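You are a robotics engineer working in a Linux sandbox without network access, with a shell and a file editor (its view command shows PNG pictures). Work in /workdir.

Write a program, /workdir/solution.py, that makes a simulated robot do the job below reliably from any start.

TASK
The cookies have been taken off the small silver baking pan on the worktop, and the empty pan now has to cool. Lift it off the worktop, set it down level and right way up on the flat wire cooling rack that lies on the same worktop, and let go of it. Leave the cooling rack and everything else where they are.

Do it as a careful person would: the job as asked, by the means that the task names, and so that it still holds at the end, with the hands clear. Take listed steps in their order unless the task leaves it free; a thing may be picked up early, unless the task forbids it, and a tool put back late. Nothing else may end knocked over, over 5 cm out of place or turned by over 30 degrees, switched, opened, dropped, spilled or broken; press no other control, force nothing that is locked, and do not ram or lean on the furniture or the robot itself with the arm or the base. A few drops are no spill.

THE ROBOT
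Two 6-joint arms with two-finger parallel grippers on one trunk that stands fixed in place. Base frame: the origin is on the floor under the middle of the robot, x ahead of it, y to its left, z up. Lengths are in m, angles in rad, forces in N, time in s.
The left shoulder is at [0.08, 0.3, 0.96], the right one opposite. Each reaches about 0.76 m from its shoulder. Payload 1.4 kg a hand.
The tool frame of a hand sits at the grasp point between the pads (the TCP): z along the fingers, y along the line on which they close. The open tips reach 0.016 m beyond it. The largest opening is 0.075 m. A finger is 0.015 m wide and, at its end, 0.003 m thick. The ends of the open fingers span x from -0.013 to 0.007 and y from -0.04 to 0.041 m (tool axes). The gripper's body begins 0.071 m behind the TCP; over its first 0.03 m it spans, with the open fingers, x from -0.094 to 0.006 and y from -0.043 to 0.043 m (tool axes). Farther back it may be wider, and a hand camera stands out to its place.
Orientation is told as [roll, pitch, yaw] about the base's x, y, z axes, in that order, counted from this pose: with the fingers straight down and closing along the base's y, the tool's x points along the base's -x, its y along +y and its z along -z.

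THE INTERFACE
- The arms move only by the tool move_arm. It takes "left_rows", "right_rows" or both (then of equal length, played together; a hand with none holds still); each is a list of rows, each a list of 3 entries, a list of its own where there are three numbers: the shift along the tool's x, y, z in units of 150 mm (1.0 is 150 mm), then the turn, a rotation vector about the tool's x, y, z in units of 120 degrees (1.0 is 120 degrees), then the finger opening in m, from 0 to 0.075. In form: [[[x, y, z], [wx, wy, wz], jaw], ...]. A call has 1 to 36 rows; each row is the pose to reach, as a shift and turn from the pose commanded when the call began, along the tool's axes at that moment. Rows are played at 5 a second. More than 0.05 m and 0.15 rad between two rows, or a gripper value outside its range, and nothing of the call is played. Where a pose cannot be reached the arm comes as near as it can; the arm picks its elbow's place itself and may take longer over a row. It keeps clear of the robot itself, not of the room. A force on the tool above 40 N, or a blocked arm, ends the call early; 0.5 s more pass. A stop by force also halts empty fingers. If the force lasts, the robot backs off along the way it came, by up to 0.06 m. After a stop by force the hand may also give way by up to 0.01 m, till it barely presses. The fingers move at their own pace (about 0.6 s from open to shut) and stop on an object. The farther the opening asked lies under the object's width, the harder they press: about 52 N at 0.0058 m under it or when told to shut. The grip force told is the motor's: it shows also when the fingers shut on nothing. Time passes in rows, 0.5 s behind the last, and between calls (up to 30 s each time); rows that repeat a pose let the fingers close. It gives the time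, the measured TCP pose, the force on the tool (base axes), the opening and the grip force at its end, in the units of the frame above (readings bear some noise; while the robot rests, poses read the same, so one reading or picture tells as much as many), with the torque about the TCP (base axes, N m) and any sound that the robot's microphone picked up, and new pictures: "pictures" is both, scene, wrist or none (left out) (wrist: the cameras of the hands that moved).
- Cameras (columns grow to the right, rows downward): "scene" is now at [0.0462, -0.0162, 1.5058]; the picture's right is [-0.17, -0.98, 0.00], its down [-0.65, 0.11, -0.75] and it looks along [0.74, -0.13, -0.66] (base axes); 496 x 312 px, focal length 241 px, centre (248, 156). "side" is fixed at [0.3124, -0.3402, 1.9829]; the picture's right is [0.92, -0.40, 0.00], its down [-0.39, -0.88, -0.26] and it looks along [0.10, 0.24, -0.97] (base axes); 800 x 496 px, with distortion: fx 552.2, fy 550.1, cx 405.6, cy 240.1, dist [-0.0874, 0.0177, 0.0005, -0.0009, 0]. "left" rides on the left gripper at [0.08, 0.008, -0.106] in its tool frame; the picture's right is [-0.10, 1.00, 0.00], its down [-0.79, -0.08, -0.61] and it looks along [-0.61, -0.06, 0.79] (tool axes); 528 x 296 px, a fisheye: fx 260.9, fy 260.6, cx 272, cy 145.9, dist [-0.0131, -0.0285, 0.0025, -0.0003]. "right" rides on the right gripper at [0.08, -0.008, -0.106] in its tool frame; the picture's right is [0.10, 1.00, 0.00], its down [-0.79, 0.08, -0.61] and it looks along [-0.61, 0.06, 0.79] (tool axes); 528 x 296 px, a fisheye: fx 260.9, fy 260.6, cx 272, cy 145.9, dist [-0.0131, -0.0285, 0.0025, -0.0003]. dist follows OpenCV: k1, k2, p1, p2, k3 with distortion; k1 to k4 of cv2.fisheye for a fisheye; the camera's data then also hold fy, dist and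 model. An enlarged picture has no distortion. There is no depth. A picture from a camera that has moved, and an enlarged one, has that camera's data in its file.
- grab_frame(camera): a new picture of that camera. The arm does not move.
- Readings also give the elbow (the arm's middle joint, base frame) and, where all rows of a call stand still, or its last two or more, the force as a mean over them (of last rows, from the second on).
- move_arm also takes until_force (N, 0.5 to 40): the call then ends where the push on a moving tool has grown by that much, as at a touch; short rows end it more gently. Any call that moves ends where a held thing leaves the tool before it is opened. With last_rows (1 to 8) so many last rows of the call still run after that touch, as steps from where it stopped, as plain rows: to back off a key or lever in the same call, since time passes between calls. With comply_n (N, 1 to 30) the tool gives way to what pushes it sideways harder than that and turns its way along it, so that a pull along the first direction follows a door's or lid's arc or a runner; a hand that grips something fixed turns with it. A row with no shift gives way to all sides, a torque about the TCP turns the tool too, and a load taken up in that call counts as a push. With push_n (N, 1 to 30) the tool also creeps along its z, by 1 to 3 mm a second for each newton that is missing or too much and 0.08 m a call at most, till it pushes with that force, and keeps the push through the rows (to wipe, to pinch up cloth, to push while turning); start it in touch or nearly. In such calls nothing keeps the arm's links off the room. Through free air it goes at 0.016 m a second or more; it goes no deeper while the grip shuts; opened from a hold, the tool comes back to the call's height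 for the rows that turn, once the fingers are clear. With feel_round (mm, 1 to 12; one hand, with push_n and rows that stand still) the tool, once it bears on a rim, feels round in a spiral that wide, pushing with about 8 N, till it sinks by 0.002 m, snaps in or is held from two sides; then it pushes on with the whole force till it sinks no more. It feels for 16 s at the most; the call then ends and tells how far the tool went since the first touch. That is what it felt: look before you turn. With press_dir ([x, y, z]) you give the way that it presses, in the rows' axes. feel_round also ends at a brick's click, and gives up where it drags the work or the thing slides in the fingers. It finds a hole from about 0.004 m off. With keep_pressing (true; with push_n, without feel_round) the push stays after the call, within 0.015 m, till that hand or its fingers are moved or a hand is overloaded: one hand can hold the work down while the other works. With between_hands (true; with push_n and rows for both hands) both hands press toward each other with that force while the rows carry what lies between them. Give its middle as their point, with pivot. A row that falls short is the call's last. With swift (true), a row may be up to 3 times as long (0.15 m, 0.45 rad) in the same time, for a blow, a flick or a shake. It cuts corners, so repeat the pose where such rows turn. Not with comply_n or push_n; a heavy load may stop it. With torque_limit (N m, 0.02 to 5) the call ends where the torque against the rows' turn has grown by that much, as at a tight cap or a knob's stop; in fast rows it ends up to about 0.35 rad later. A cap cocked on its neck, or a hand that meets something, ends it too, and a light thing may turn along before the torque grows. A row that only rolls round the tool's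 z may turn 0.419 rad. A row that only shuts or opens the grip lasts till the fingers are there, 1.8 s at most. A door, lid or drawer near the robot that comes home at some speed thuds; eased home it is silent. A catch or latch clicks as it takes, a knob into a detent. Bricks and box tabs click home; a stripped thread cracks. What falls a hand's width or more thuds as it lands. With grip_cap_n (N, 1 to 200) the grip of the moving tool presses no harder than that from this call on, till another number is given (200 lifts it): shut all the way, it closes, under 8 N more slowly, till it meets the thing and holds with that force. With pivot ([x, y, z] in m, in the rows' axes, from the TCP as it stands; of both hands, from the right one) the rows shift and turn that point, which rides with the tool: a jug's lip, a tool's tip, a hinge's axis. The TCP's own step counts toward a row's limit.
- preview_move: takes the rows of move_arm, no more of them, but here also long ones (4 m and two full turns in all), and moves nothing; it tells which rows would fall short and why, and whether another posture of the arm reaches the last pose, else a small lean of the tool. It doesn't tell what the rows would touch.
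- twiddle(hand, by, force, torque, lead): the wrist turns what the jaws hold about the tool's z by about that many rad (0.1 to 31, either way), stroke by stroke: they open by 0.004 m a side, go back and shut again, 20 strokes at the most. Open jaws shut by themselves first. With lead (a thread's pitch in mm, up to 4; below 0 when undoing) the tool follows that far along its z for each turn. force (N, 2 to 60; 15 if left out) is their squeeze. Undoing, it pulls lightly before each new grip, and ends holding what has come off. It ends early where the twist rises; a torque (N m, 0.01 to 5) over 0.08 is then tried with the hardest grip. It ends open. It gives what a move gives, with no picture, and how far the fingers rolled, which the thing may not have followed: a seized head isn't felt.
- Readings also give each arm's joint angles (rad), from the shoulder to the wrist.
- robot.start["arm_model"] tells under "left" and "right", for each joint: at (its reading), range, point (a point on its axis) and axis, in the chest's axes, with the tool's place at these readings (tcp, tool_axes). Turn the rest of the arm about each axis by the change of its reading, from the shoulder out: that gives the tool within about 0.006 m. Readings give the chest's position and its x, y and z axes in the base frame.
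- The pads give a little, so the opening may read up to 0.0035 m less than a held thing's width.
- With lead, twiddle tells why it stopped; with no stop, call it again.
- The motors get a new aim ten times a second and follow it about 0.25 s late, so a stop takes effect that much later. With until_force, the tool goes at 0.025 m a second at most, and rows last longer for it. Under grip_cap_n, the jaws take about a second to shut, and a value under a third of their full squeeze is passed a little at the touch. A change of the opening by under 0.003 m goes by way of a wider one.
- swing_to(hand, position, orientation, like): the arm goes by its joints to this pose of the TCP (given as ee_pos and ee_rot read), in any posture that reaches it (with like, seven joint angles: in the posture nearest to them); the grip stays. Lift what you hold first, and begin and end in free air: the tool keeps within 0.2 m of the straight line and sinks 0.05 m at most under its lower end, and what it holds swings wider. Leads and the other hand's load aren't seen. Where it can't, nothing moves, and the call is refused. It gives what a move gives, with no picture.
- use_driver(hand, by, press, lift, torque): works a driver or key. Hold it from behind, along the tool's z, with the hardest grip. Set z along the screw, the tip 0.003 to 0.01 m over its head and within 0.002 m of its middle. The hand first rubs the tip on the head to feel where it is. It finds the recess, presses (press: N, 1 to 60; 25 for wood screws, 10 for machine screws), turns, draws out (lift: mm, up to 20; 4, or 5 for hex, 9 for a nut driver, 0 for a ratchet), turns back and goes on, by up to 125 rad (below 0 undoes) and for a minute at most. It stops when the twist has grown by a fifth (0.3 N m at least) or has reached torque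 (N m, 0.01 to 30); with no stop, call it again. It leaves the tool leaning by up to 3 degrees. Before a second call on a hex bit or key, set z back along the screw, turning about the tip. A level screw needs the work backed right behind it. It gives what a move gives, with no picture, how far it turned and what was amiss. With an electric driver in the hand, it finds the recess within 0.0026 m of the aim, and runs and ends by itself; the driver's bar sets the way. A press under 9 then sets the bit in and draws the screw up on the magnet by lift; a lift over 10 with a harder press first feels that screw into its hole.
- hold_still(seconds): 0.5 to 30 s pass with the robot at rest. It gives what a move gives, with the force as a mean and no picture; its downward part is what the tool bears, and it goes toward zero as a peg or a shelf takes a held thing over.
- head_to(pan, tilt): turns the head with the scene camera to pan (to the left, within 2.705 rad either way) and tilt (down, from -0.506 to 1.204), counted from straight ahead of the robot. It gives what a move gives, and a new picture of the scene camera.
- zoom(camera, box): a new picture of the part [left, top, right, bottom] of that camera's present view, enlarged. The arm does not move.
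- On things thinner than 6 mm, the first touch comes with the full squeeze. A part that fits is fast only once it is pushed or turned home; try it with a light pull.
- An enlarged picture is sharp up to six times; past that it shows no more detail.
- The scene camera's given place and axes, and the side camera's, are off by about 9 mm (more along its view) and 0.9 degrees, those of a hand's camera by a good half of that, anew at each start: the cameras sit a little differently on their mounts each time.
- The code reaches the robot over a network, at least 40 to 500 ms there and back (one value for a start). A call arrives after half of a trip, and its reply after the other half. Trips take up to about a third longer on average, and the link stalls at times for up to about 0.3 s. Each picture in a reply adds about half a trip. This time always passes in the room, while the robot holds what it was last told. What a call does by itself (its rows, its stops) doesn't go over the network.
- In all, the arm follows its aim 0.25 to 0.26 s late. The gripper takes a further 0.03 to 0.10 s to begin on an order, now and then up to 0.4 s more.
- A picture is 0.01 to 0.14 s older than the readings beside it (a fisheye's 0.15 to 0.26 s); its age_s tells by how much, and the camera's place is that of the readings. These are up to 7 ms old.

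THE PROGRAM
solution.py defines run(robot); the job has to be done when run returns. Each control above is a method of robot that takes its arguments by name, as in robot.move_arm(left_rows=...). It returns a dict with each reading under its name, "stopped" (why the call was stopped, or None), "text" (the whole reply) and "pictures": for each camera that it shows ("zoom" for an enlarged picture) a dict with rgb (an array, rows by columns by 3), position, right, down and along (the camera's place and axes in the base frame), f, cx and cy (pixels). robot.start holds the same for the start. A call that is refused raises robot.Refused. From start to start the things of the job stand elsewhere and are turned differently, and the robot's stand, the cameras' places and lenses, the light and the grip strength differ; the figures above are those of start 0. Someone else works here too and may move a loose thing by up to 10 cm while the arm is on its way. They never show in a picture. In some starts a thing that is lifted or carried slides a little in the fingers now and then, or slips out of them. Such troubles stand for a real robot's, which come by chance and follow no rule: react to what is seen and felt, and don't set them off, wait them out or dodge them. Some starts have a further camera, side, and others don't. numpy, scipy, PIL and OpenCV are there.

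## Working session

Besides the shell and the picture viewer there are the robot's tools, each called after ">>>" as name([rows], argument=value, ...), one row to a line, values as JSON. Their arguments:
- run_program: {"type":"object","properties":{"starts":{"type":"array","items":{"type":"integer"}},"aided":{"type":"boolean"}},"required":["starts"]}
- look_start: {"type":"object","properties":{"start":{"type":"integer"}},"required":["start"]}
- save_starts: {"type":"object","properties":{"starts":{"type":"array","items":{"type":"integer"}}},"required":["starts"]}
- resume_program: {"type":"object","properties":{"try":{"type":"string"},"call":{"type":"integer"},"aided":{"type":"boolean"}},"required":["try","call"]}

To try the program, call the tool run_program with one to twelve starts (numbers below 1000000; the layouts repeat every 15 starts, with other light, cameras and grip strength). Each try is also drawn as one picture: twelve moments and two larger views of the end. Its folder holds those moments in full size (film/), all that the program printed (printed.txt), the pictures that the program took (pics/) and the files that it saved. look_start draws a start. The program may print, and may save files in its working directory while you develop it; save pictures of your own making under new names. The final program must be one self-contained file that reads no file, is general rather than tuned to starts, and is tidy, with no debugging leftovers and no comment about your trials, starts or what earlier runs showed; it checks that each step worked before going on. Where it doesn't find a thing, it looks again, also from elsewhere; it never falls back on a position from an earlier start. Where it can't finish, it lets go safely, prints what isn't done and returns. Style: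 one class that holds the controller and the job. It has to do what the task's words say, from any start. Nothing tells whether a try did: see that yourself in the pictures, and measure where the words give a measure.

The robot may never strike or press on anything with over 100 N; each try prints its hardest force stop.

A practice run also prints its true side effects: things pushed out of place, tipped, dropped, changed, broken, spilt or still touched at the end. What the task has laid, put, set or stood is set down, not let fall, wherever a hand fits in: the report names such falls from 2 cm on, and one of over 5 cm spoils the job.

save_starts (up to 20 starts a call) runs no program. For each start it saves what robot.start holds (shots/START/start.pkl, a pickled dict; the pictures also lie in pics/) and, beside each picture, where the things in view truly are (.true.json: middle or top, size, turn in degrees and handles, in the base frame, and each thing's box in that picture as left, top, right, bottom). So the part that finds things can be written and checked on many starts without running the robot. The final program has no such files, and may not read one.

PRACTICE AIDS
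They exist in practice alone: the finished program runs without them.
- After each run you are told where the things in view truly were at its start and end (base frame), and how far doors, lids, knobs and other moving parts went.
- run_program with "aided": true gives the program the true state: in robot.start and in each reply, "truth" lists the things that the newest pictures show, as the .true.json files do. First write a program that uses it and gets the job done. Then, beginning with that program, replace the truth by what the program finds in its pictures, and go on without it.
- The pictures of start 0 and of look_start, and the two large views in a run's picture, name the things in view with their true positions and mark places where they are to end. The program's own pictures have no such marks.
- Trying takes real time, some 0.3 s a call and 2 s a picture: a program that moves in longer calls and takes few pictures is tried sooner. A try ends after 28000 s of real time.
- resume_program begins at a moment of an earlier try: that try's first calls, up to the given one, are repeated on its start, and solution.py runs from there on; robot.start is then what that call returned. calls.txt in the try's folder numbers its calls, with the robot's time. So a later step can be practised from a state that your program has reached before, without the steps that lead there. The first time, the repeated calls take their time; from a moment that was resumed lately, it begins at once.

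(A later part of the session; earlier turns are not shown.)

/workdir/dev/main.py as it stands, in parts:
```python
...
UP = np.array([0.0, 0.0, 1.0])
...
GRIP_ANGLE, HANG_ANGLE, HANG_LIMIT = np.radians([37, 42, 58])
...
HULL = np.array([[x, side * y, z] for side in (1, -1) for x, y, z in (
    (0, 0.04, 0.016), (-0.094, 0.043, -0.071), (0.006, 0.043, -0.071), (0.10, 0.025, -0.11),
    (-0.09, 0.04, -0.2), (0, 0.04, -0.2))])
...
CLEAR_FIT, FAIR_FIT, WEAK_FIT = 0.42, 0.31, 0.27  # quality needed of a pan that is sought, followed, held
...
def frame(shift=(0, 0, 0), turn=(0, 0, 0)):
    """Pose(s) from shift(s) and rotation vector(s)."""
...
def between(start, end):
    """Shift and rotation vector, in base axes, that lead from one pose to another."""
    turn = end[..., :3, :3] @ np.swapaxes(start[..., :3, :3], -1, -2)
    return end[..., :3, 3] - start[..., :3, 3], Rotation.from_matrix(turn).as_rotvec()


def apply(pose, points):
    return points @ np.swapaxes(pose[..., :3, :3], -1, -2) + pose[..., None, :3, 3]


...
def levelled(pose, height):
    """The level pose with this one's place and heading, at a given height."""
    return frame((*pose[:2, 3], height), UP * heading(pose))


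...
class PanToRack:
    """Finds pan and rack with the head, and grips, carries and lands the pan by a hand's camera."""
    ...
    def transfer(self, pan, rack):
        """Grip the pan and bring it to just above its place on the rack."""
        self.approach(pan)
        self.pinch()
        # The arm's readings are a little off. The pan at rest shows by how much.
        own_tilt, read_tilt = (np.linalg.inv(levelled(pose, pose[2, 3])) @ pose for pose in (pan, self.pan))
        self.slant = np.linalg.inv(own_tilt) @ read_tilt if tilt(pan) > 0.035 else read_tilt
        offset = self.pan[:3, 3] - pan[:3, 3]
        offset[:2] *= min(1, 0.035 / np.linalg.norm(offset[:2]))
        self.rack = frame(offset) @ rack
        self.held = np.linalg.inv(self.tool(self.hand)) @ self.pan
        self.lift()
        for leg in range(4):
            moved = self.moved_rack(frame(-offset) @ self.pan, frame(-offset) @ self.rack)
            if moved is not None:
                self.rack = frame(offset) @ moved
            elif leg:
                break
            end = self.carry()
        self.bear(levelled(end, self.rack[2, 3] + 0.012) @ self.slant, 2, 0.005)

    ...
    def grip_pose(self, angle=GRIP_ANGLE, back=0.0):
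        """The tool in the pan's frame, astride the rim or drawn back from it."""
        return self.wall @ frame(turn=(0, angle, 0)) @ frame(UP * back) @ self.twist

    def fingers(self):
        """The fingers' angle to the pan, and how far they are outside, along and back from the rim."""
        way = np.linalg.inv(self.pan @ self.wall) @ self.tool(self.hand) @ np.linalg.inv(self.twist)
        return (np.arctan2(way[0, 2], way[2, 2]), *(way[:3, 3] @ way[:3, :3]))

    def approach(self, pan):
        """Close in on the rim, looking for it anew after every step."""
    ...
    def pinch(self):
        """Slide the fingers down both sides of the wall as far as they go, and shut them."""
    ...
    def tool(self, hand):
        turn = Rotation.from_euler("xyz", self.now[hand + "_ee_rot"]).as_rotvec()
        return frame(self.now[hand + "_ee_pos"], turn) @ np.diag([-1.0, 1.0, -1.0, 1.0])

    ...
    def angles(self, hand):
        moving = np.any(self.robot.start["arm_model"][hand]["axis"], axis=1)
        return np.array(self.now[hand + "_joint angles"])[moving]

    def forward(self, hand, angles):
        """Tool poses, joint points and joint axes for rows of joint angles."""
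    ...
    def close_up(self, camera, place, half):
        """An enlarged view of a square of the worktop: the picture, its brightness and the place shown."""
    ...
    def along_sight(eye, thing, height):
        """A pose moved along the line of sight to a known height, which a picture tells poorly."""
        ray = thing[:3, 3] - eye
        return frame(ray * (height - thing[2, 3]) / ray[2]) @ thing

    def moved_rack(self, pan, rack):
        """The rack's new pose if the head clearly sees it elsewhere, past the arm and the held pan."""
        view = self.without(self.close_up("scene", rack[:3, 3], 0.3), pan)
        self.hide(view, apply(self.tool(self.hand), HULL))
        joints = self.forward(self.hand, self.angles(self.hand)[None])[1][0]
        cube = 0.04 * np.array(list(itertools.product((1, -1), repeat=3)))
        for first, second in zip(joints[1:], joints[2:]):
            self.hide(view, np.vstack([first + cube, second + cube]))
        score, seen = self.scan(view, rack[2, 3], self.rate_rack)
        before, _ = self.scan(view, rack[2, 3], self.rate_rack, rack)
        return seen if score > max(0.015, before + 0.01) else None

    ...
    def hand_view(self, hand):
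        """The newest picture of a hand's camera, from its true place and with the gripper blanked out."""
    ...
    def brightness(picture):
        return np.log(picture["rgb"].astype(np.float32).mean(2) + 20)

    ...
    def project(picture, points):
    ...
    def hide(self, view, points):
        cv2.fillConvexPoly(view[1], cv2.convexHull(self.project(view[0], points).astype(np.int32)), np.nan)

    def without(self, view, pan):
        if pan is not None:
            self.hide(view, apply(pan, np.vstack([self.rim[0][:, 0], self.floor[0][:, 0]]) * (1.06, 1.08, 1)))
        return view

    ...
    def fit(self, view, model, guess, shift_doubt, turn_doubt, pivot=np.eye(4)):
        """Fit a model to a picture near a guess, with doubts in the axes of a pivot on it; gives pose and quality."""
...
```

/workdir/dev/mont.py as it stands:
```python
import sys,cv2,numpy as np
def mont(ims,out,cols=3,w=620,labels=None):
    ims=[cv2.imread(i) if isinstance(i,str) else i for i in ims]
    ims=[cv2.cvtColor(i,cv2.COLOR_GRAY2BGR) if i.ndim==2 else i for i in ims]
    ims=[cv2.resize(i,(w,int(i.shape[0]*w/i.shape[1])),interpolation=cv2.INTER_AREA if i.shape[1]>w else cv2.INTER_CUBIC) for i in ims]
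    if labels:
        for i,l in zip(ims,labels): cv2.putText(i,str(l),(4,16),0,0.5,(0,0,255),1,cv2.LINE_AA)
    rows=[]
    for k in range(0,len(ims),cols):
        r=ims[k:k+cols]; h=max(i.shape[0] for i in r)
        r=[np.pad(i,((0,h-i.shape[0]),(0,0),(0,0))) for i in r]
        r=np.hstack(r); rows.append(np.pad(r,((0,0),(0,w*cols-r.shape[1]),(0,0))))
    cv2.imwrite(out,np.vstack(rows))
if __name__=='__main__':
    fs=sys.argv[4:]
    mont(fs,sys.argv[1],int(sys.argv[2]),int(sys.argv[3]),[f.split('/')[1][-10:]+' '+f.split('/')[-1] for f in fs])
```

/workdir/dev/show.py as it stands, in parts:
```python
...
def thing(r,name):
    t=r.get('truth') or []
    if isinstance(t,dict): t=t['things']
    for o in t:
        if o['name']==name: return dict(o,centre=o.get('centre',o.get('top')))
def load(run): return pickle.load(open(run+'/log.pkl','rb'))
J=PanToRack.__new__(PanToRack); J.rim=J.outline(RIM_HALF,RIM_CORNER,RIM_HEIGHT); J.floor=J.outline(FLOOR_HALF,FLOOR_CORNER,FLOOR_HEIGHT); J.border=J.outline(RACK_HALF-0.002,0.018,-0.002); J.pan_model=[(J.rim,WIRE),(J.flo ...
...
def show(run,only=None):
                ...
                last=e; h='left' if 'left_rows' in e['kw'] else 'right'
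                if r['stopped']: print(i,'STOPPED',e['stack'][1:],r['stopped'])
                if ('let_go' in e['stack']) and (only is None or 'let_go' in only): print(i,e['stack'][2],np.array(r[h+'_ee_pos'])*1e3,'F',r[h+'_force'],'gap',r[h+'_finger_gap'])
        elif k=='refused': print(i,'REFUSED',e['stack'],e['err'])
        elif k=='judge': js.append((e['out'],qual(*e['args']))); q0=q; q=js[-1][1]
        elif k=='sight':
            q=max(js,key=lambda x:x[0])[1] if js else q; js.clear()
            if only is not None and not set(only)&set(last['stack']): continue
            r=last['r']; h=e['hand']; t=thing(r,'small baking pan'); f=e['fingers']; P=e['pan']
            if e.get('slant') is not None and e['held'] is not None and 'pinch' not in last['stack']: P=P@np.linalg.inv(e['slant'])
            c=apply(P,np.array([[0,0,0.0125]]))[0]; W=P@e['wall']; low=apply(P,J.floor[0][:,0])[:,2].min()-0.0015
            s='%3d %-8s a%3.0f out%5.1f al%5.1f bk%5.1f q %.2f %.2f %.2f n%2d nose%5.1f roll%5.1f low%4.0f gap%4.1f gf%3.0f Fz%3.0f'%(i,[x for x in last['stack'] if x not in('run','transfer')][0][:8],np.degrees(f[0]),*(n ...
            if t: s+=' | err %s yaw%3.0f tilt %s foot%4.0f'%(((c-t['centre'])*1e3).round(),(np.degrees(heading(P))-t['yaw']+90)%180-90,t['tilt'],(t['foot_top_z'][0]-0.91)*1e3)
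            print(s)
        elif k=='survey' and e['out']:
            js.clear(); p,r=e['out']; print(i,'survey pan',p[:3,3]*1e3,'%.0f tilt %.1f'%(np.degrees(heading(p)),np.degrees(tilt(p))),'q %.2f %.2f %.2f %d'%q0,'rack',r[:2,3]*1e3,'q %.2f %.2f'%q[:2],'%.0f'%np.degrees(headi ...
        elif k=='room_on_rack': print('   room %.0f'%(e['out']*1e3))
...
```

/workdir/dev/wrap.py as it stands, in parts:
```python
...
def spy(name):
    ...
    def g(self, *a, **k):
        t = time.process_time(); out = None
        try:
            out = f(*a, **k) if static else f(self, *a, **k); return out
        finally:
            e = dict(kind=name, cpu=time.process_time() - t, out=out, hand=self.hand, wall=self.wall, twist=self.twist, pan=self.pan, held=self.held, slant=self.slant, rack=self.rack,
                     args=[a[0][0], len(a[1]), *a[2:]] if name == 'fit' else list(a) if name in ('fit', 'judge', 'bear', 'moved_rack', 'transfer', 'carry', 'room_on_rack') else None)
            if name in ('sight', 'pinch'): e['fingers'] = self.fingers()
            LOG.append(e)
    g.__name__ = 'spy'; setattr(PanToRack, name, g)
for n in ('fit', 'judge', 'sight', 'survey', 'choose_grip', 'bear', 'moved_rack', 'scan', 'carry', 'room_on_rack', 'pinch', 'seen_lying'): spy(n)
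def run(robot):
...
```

```bash
cd /workdir; cp dev/main.py solution.py; python3 dev/brief.py 026; python3 dev/show.py runs/026_start2004 carry | head -30; python3 dev/mont.py pics/m0.png 3 500 runs/025_start2004/pics/{009,031,048,074,075}_zoom.png
```

```text
runs/026_start2004
   27 survey pan [ 548. -217.  899.] rel [-405.   23.] -2 tilt 0.7 q 0.64 0.52 | 0.54 0.49 room -334
   grip right long lean 23
   wrist q min 0.46 0.35 0.24 | held a 38..45 bk -13..-8 al 9 gf 52 looks 18 | carry foot 26..32 tilt<=4; last foot 18
   402 survey pan [585. 188. 915.] rel [  0. -12.] 7 tilt 0.7 q 0.59 0.48 | 0.55 0.50 room 9
   grip left long lean 0
   wrist q min 0.47 0.18 0.23 | held a 38..40 bk -4..0 al 3 gf 52 looks 8 | carry foot 35..36 tilt<=1; last foot 18
   647 survey pan [595. 188. 915.] rel [ -0. -22.] -1 tilt 0.8 q 0.58 0.49 | 0.55 0.50 room 9
   grip left long lean 0
   wrist q min 0.53 0.28 0.24 | held a 37..39 bk -6..-2 al 2 gf 52 looks 8 | carry foot 42..46 tilt<=1; last foot 17
   872 survey pan [583. 188. 915.] rel [-0. -8.] 0 tilt 0.6 q 0.59 0.52 | 0.55 0.51 room 24
27 survey pan [ 548.4 -217.5  899. ] 89 tilt 0.7 q 0.64 0.52 0.37 36 rack [570.8 187.1] q 0.54 0.49 90 cpu 2.5 scans [ 2.1 18.6 23.2]
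   room -334
29 grip right [ 0.  97.8] lean 23 cpu 0.9
134 moved_rack [22.3 22.3] [-1.  3.] -0 
148 carry    a 45 out -0.7 al  5.1 bk -9.0 q 0.53 0.48 0.34 n13 nose  1.8 roll  0.7 low  50 gap 8.0 gf 52 Fz -1 | err [-6. -9. 16.] yaw -6 tilt 2 foot  31
163 carry    a 45 out -0.5 al  5.5 bk -9.6 q 0.57 0.55 0.33 n13 nose  1.0 roll  0.5 low  47 gap 8.0 gf 52 Fz -4 | err [-8. -8. 17.] yaw -6 tilt 2 foot  26
178 carry    a 45 out -0.8 al  5.2 bk-10.0 q 0.53 0.48 0.35 n13 nose  1.3 roll  0.5 low  52 gap 8.0 gf 52 Fz -3 | err [-9. -6. 18.] yaw -5 tilt 3 foot  30
193 carry    a 45 out -1.9 al  5.2 bk-10.2 q 0.54 0.50 0.34 n13 nose  1.7 roll -0.1 low  54 gap 8.0 gf 52 Fz -4 | err [-11.  -5.  18.] yaw -6 tilt 3 foot  30
208 carry    a 44 out -2.0 al  5.9 bk -9.0 q 0.56 0.53 0.33 n13 nose  2.1 roll -0.5 low  55 gap 8.0 gf 52 Fz -5 | err [-11.  -4.  18.] yaw -6 tilt 3 foot  32
223 carry    a 44 out -1.7 al  6.1 bk -8.8 q 0.57 0.50 0.32 n13 nose  1.3 roll  0.0 low  55 gap 8.0 gf 52 Fz -4 | err [-11.  -2.  18.] yaw -6 tilt 3 foot  30
238 carry    a 44 out -2.0 al  6.3 bk -8.0 q 0.57 0.49 0.32 n13 nose  1.2 roll -0.1 low  53 gap 8.0 gf 52 Fz -4 | err [-11.  -2.  19.] yaw -6 tilt 3 foot  28
253 carry    a 44 out -1.9 al  6.9 bk -8.6 q 0.56 0.46 0.30 n13 nose  0.8 roll  0.3 low  56 gap 8.0 gf 53 Fz -4 | err [-13.  -1.  20.] yaw -6 tilt 3 foot  29
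268 carry    a 44 out -2.0 al  7.8 bk -9.0 q 0.56 0.48 0.31 n13 nose  1.1 roll -0.4 low  54 gap 8.0 gf 53 Fz -4 | err [-13.   1.  20.] yaw -5 tilt 3 foot  27
283 carry    a 44 out -2.0 al  8.2 bk -8.9 q 0.50 0.35 0.29 n13 nose  0.8 roll -0.2 low  56 gap 8.0 gf 53 Fz -3 | err [-14.   2.  21.] yaw -5 tilt 3 foot  28
298 carry    a 45 out -1.6 al  8.8 bk -9.9 q 0.56 0.47 0.28 n13 nose  0.7 roll  0.2 low  56 gap 8.0 gf 52 Fz -4 | err [-15.   2.  22.] yaw -6 tilt 4 foot  27
313 carry    a 45 out -1.7 al  8.9 bk-11.3 q 0.52 0.37 0.29 n13 nose  0.6 roll  0.7 low  58 gap 8.0 gf 52 Fz -6 | err [-17.   1.  23.] yaw -5 tilt 4 foot  27
315 carried to [-0.  0.] 0
319 moved_rack [3.1 3.1] [1. 7.] -0 
402 survey pan [585.3 187.8 915. ] 97 tilt 0.7 q 0.59 0.48 0.24 36 rack [572.9 187.7] q 0.55 0.50 90 cpu 3.2 scans [ 1.9  5.9 10.3]
   room 9
404 grip left [ 0.  97.8] lean 0 cpu 1.0
543 moved_rack [3. 3.] [ 5. -3.] -0 
557 carry    a 39 out  0.6 al  1.2 bk -1.1 q 0.57 0.45 0.24 n14 nose  1.2 roll -1.1 low  34 gap 7.0 gf 52 Fz -2 | err [  6. -13.   0.] yaw  3 tilt 1 foot  36
572 carry    a 40 out  1.6 al  1.4 bk -2.9 q 0.59 0.51 0.27 n14 nose  0.2 roll -0.1 low  40 gap 7.0 gf 52 Fz -2 | err [  5. -13.   3.] yaw  3 tilt 1 foot  35
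574 carried to [0. 0.] 0
578 moved_rack [3.8 3.8] [ 3. -3.] -0 
647 survey pan [595.2 187.9 915.1] 89 tilt 0.8 q 0.58 0.49 0.32 36 rack [573.1 187.9] q 0.55 0.50 90 cpu 2.8 scans [ 2.6  6.3 10.3]
   room 9
649 grip left [ 0.  97.8] lean 0 cpu 1.1
772 moved_rack [3.4 3.4] [-3. -5.] -0 
```

View /workdir/pics/m0.png

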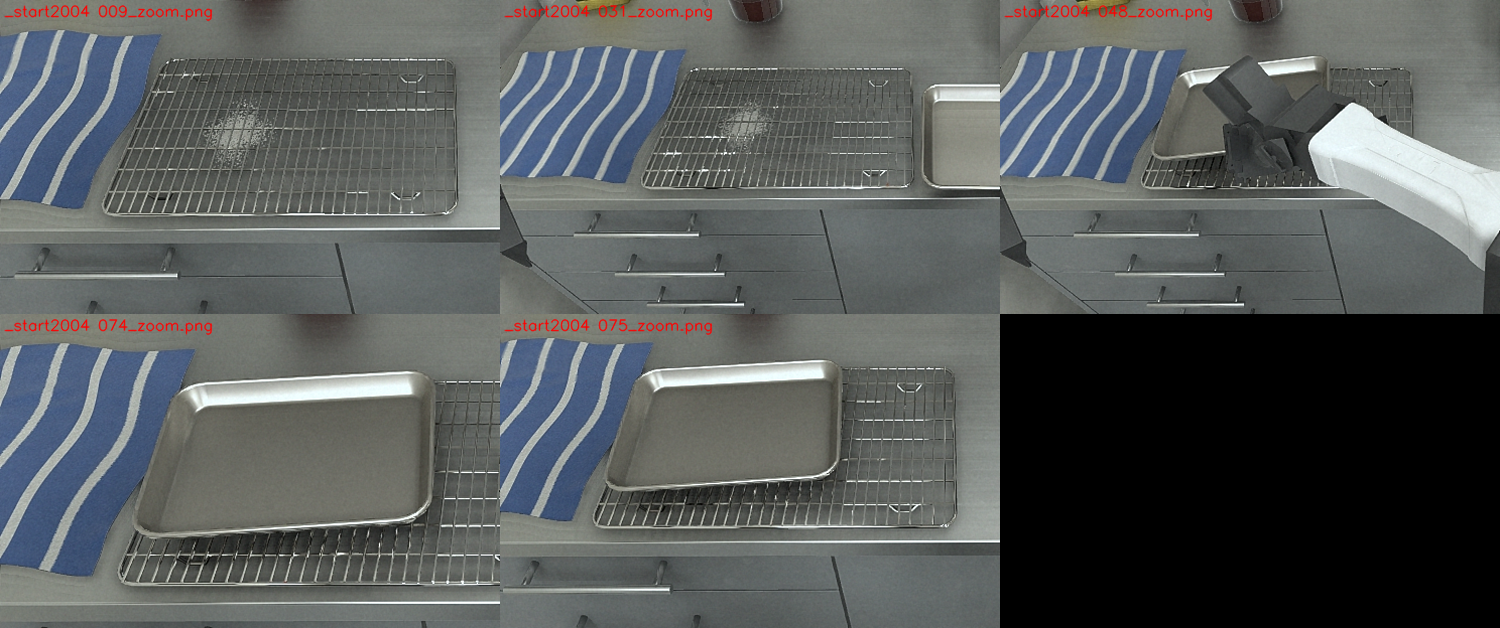

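```bash
cd /workdir; cat > dev/t15.py <<'E'
from show import *; import glob, json
def pic(f):
    d=json.load(open(f[:-4]+'.json')); d={k:(np.array(v) if isinstance(v,list) else v) for k,v in d.items()}; d['rgb']=cv2.imread(f)[...,::-1]; return d
r='runs/025_start2004/pics/'
print(json.load(open(r+'008_zoom.json')).keys())
p=pic(r+'008_zoom.png'); P,q=J.fit((p,J.brightness(p)),J.pan_model,frame((.548,-.217,.899),UP*np.radians(89)),.012,.045); print('survey',P[:3,3]*1e3,q)
p=pic(r+'074_zoom.png'); P,q=J.fit((p,J.brightness(p)),J.pan_model,frame((.59,.25,.915),UP*np.radians(97)),.016,.06); print('first landing',P[:3,3]*1e3,q)
print(sorted(glob.glob('runs/025_start2004/film/*')))
O=[]
for run in sorted(glob.glob('runs/01[4-6]_*')+glob.glob('runs/018_*')+glob.glob('runs/02[2-46]_*')):
    L=load(run); last=None; t0=None
    for i,e in enumerate(L):
        if e['kind']=='call' and thing(e['r'],'small baking pan'): last=thing(e['r'],'small baking pan')
        if e['kind']=='survey' and e['out']: p0=e['out'][0]; t0=last
        if e['kind']=='pinch' and e['pan'] is not None and t0:
            O.append((*((e['pan']-p0)[:2,3]*1e3),np.linalg.norm(np.subtract(last['centre'],t0['centre'])[:2])*1e3))
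O=np.array(O); n=np.hypot(O[:,0],O[:,1]); still=O[:,2]<12
print(len(O),'unmoved offset percentiles 50/90/max',np.percentile(n[still],[50,90,100]),np.sort(n[still])[-6:]); print('moved',O[~still])
E
python3 dev/t15.py; python3 dev/mont.py pics/m0.png 3 520 runs/025_start2004/film/0[123]_*.png runs/025_start2004/pics/{010,012,013}_right.png
```

```text
dict_keys(['position', 'right', 'down', 'along', 'f', 'cx', 'cy', 'age_s'])
survey [ 548.  -217.2  899.1] 0.6301261310878249
first landing [580.6 256.2 916.8] 0.6350764550579808
['runs/025_start2004/film/00_0s.png', 'runs/025_start2004/film/01_6s.png', 'runs/025_start2004/film/02_28s.png', 'runs/025_start2004/film/03_39s.png', 'runs/025_start2004/film/04_51s.png', 'runs/025_start2004/film/05_62s.png', 'runs/025_start2004/film/06_79s.png', 'runs/025_start2004/film/07_92s.png', 'runs/025_start2004/film/08_107s.png', 'runs/025_start2004/film/09_121s.png', 'runs/025_start2004/film/10_144s.png', 'runs/025_start2004/film/11_153s.png']
68 unmoved offset percentiles 50/90/max [10.8 22.8 33. ] [23.2 25.  25.5 26.  29.7 33. ]
moved [[-37.9 -49.4  64.5]
 [ 15.8 -44.9  55.8]
 [-61.7 -46.1  72.2]
 [ 10.9   4.2  17.3]
 [ 52.1 -37.4  55.9]
 [ 22.6  10.5  16.5]
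 [ 40.3 -50.9  56.6]
 [  9.5 -38.9  61.1]
 [-13.4 -61.2  54.1]
 [-10.6   2.7  14.2]]
```

View /workdir/pics/m0.png

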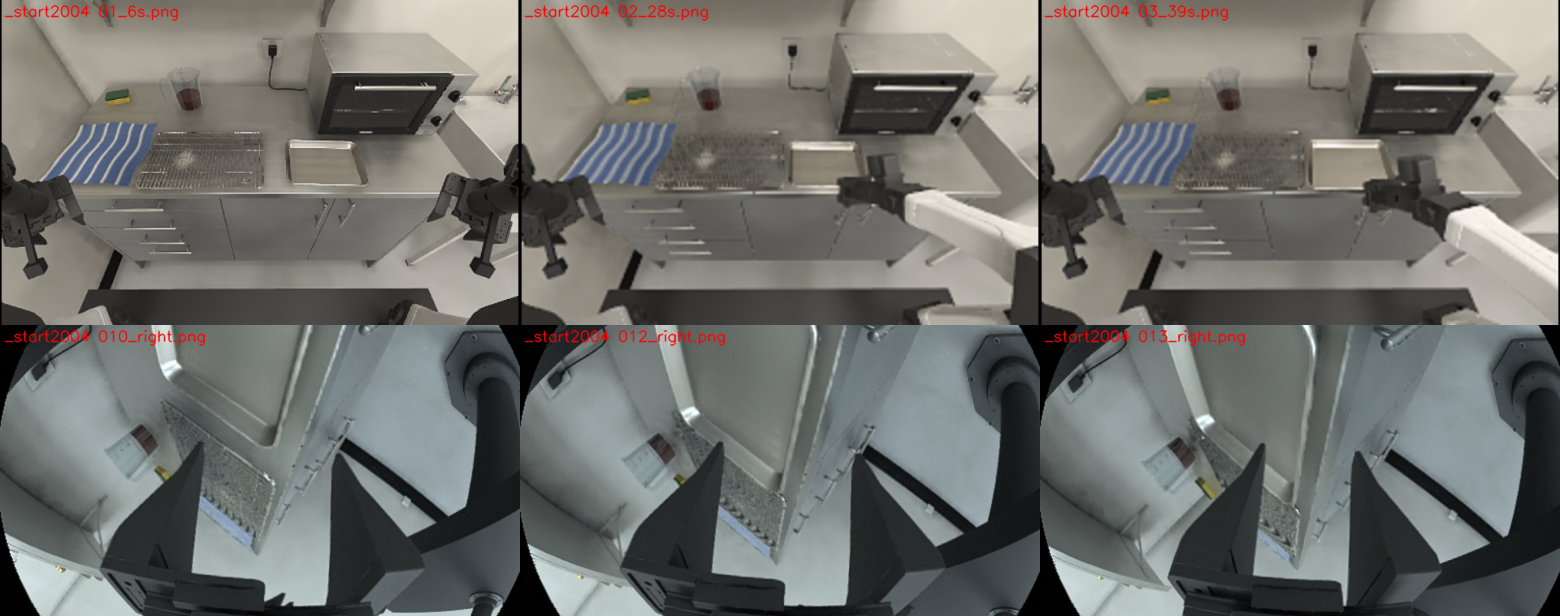

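```bash
cd /workdir; cat > dev/t16.py <<'E'
from show import *; import glob, json, types
from mont import mont
def pic(f):
    d=json.load(open(f[:-4]+'.json')); d={k:(np.array(v) if isinstance(v,list) else v) for k,v in d.items()}; d['rgb']=cv2.imread(f)[...,::-1]; return d
def campose(p):
    T=np.eye(4); T[:3,:3]=np.c_[p['right'],p['down'],p['along']]; T[:3,3]=p['position']; return T
L=load('runs/026_start2004'); j=PanToRack(types.SimpleNamespace(start=L[0]['r']))
g=[e for e in L if e['kind']=='choose_grip'][0]; j.hand,j.wall,j.twist=g['hand'],g['wall'],g['twist']
M=np.linalg.inv(j.tool('right'))@campose(L[0]['r']['pictures']['right'])
P0=[e for e in L if e['kind']=='survey'][0]['out'][0]
pivot=j.wall@frame(turn=(0,HANG_ANGLE,0)); ims=[];lab=[]
for f in sorted(glob.glob('runs/025_start2004/pics/0[1-4]*_right.png')):
    p=pic(f); T=campose(p)@np.linalg.inv(M); n=int(f[-13:-10])
    j.tool=lambda h,T=T:T; j.now={'pictures':{'right':p},'right_finger_gap':.075 if n<13 else .05 if n<15 else .03 if n<18 else .018 if n<23 else .007}
    v=j.hand_view('right')
    base=levelled(frame((0,0,0))@P0,P0[2,3]+.015) if n<24 else T@np.linalg.inv(j.grip_pose(HANG_ANGLE,-.006))
    R=[j.fit(v,j.pan_model,frame((0,dy,0))@base,.018,.05,pivot) for dy in (0,.02,.04,.06)]
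    j.pan,q=max(R,key=lambda r:r[1])
    print(n,'tool',(T[:3,3]*1e3).round(),'pan',(j.pan[:3,3]*1e3).round(),'q',np.array([r[1] for r in R])*100,'fingers',np.array(j.fingers())*[57,1e3,1e3,1e3])
    if n in(10,12,15,22,29,46):
        im=np.ascontiguousarray(p['rgb'][...,::-1])
        for u in j.project(v[0],apply(j.pan,j.rim[0].reshape(-1,3)[::3])): cv2.circle(im,tuple(int(x) for x in u),1,(0,0,255),-1)
        ims.append(im); lab.append(n)
mont(ims,'pics/m0.png',3,520,lab)
E
python3 dev/t16.py
```

```text
10 tool [ 393. -217. 1018.] pan [ 536. -218.  916.] q [54.2 55.4 43.5 43.9] fingers [ 34.6 -13.    9.5  91.5]
12 tool [ 391. -213.  991.] pan [ 524. -168.  922.] q [46.4 54.  54.3 53.7] fingers [35.7 -5.2 56.8 58.3]
13 tool [ 390. -214.  973.] pan [ 524. -162.  922.] q [43.6 52.  54.9 55. ] fingers [36.6  3.4 64.2 44.9]
14 tool [ 400. -218.  965.] pan [ 552. -161.  916.] q [41.2 43.1 43.3 41.8] fingers [40.1 21.1 62.9 51.8]
15 tool [ 403. -224.  958.] pan [ 525. -164.  921.] q [37.6 49.7 51.2 52. ] fingers [37.6  1.8 71.9 24.9]
17 tool [ 407. -224.  951.] pan [ 524. -165.  920.] q [37.5 49.4 51.3 52.6] fingers [37.2  2.9 70.1 16.5]
18 tool [ 411. -226.  943.] pan [ 539. -161.  918.] q [22.9 17.7 25.1 49.7] fingers [38.5 15.2 70.8 17.3]
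19 tool [ 416. -226.  939.] pan [ 542. -160.  917.] q [24.8 21.3 49.  47.4] fingers [39.2 15.1 69.3 14. ]
20 tool [ 419. -226.  937.] pan [ 526. -182.  921.] q [48.4 48.8 48.4 47.1] fingers [40.2  8.1 48.4 -2.2]
22 tool [ 421. -227.  937.] pan [ 535. -159.  917.] q [43.2 46.2 50.4 46. ] fingers [39.6  8.2 75.2  5.7]
23 tool [ 422. -228.  936.] pan [ 532. -167.  919.] q [48.2 48.2 47.6 48.8] fingers [40.7  7.8 65.7  0.9]
24 tool [ 423. -228.  935.] pan [ 520. -172.  923.] q [49.8 47.6 53.3 54.4] fingers [ 41.2   1.9  66.4 -11.2]
25 tool [ 384. -233.  939.] pan [ 485. -176.  925.] q [48.4 47.3 55.  55. ] fingers [40.4  2.4 67.  -8.1]
27 tool [ 376. -233.  956.] pan [ 471. -177.  936.] q [48.8 51.3 54.9 54.1] fingers [ 40.8  -0.7  67.2 -10.9]
28 tool [ 379. -229.  964.] pan [ 476. -169.  942.] q [48.5 48.8 54.6 55.9] fingers [41.8 -0.9 70.4 -8.1]
29 tool [ 387. -226.  982.] pan [ 487. -166.  968.] q [47.7 50.1 55.3 55.9] fingers [41.9  0.2 70.7 -5.6]
32 tool [ 385. -211.  977.] pan [ 482. -155.  964.] q [43.8 49.1 53.2 52.6] fingers [43.   1.9 65.4 -9.6]
33 tool [ 389. -175.  975.] pan [ 485. -117.  961.] q [51.5 50.3 55.5 56.7] fingers [42.3 -0.8 67.2 -9.9]
34 tool [ 391. -139.  979.] pan [485. -78. 963.] q [46.4 47.5 54.3 55.1] fingers [ 42.1  -2.4  67.6 -10.2]
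36 tool [395. -97. 980.] pan [492. -36. 965.] q [44.3 44.  50.5 51.2] fingers [42.  -0.7 67.8 -7.9]
37 tool [399. -59. 983.] pan [495.   2. 969.] q [50.2 52.3 54.8 57.4] fingers [42.3 -0.9 69.1 -9.3]
38 tool [400. -21. 981.] pan [495.  38. 967.] q [45.1 45.5 50.3 49.9] fingers [ 42.8   0.5  65.1 -10.2]
40 tool [412.   8. 983.] pan [511.  72. 966.] q [47.5 46.6 51.8 52.7] fingers [42.7  2.6 67.1 -5.9]
41 tool [419.  40. 983.] pan [513. 101. 968.] q [44.6 45.9 49.2 49.2] fingers [ 43.6   3.   64.  -10.2]
42 tool [432.  76. 983.] pan [524. 148. 966.] q [38.1 46.1 47.9 48.9] fingers [41.7 -1.7 71.3 -6.5]
44 tool [441. 105. 986.] pan [535. 177. 967.] q [44.7 43.7 49.5 50.7] fingers [42.4  2.  69.8 -4.5]
45 tool [449. 138. 983.] pan [540. 200. 968.] q [48.  48.8 51.6 51. ] fingers [43.1  2.6 57.  -8.9]
46 tool [459. 169. 986.] pan [549. 244. 968.] q [42.7 44.8 49.4 49.9] fingers [41.8 -0.5 70.1 -5.2]
49 tool [461. 173. 977.] pan [552. 231. 965.] q [47.1 46.1 50.3 47. ] fingers [ 43.9   5.3  54.1 -11. ]
```

View /workdir/pics/m0.png

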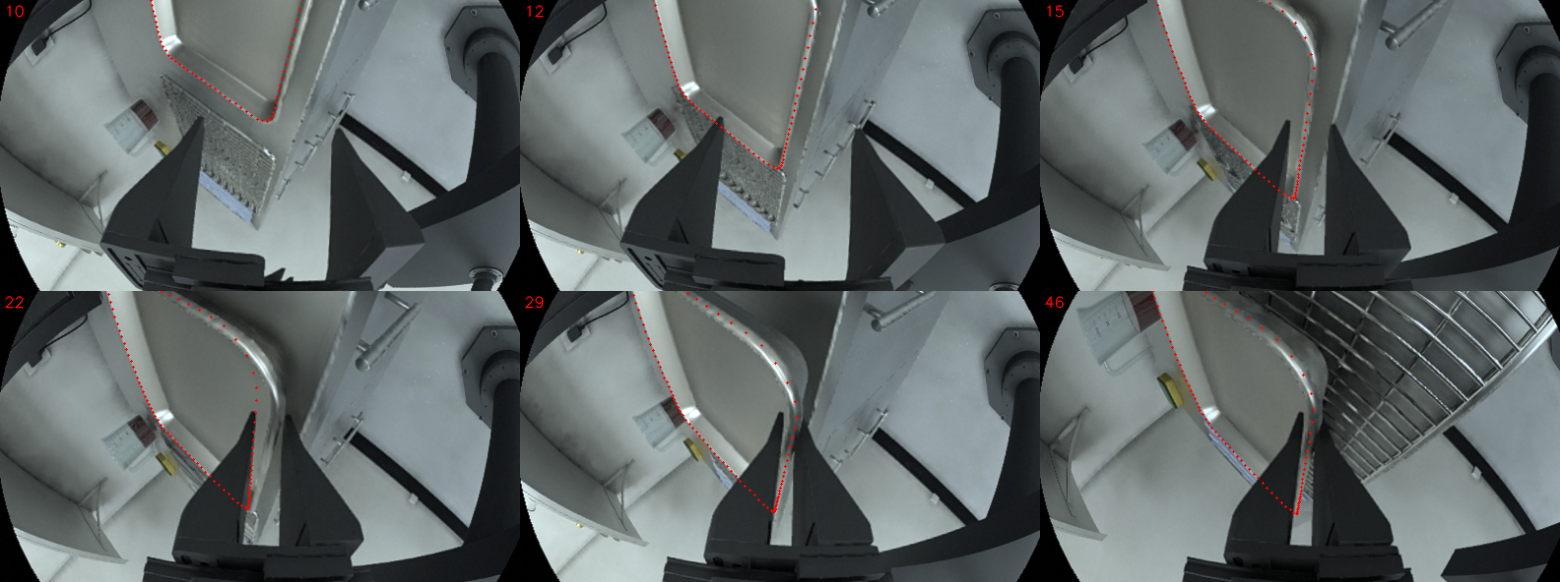

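```bash
cd /workdir; cat > dev/t17.py <<'E'
from show import *; import glob
for run in sorted(glob.glob('runs/01[0-9]_*')+glob.glob('runs/02[0-46]_*')):
    try: L=load(run)
    except Exception: continue
    last=None; f=None; al=None
    for i,e in enumerate(L):
        if e['kind']=='sight' and 'fingers' in e: f=e['fingers']
        if e['kind']=='call':
            t=thing(e['r'],'small baking pan')
            if t and last and not {'lift','carry','let_go','bear','park'}&set(e['stack']):
                d=np.subtract(t['centre'],last['centre'])*1e3
                if np.hypot(*d[:2])>20: print(run[5:],i,e['stack'][1:4],d.round(),'dyaw',t['yaw']-last['yaw'],'back before',f and round(f[3]*1e3))
            if t: last=t
E
python3 dev/t17.py
```

```text
012_start7 30 ['run', 'transfer', 'approach'] [-29. -73.   0.] dyaw 0.0 back before 69
013_start6 134 ['run', 'transfer', 'approach'] [28. 13.  0.] dyaw -1.0 back before 107
014_start20 28 ['run', 'transfer', 'approach'] [-23. -54.   0.] dyaw 0.0 back before 100
015_start19 28 ['run', 'transfer', 'approach'] [  8. -52.   0.] dyaw 1.0 back before 114
016_start17 38 ['run', 'transfer', 'approach'] [-53. -49.   0.] dyaw 1.0 back before 120
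018_start1001 50 ['run', 'transfer', 'approach'] [ 36. -39.   0.] dyaw 0.0 back before 70
021_start1000 44 ['run', 'transfer', 'approach'] [ 12. -72.   0.] dyaw 1.0 back before 74
021_start1003 55 ['run', 'transfer', 'approach'] [ -7. -48.   0.] dyaw 0.0 back before 113
021_start1003 59 ['run', 'transfer', 'approach'] [ -6. -41.   0.] dyaw 0.0 back before 70
021_start1005 52 ['run', 'transfer', 'approach'] [12. 59.  0.] dyaw 0.0 back before 126
021_start1005 56 ['run', 'transfer', 'approach'] [ 7. 35.  0.] dyaw 0.0 back before 65
022_start1000 48 ['run', 'transfer', 'approach'] [  1. -54.   0.] dyaw 0.0 back before 125
023_start1012 50 ['run', 'transfer', 'approach'] [-10. -59.   0.] dyaw 0.0 back before 70
023_start1014 46 ['run', 'transfer', 'approach'] [-16. -48.   0.] dyaw 0.0 back before 97
024_start1025 46 ['run', 'transfer', 'approach'] [  7. -70.   0.] dyaw -1.0 back before 104
```

```bash
cd /workdir; python3 - <<'E'
s=open('dev/main.py').read()
def rep(a,b):
    global s
    assert s.count(a)==1,(s.count(a),a)
    s=s.replace(a,b)
rep('''        self.approach(pan)
        self.pinch()
''','''        self.approach(pan)
        self.check_unmoved(pan)
        self.pinch()
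        self.check_unmoved(pan)
''')
rep('''    def moved_rack(self, pan, rack):
        """The rack's new pose if the head clearly sees it elsewhere, past the arm and the held pan."""
        view = self.without(self.close_up("scene", rack[:3, 3], 0.3), pan)
        self.hide(view, apply(self.tool(self.hand), HULL))
        joints = self.forward(self.hand, self.angles(self.hand)[None])[1][0]
        cube = 0.04 * np.array(list(itertools.product((1, -1), repeat=3)))
        for first, second in zip(joints[1:], joints[2:]):
            self.hide(view, np.vstack([first + cube, second + cube]))
        score, seen''','''    def past_arm(self, thing, half):
        """An enlarged view of a thing by the head, with the working arm blanked out."""
        view = self.close_up("scene", thing[:3, 3], half)
        self.hide(view, apply(self.tool(self.hand), HULL))
        joints = self.forward(self.hand, self.angles(self.hand)[None])[1][0]
        cube = 0.04 * np.array(list(itertools.product((1, -1), repeat=3)))
        for first, second in zip(joints[1:], joints[2:]):
            self.hide(view, np.vstack([first + cube, second + cube]))
        return view

    def check_unmoved(self, pan):
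        """Check by the head that nobody has shifted the pan; a hand's camera can miss a shift along the rim."""
        view = self.past_arm(pan, 0.25)
        for shift in sorted(itertools.product(0.03 * np.arange(-3, 4), repeat=2), key=np.linalg.norm):
            seen, quality = self.fit(view, self.pan_model, frame((*shift, 0)) @ pan, 0.012, 0.03)
            if quality > CLEAR_FIT:
                seen = self.along_sight(view[0]["position"], seen, pan[2, 3])
                if np.linalg.norm(between(pan, seen)[0]) > 0.025:
                    raise RuntimeError("the pan has been moved")
                return

    def moved_rack(self, pan, rack):
        """The rack's new pose if the head clearly sees it elsewhere, past the arm and the held pan."""
        view = self.without(self.past_arm(rack, 0.3), pan)
        score, seen''')
open('dev/main.py','w').write(s)
w=open('dev/wrap.py').read()
w=w.replace("'pinch', 'seen_lying')","'pinch', 'seen_lying', 'past_arm', 'check_unmoved')").replace("'carry', 'room_on_rack') else None","'carry', 'room_on_rack', 'past_arm', 'check_unmoved') else None")
open('dev/wrap.py','w').write(w)
E
cat dev/main.py dev/wrap.py > solution.py
```

```text
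(no output)
```

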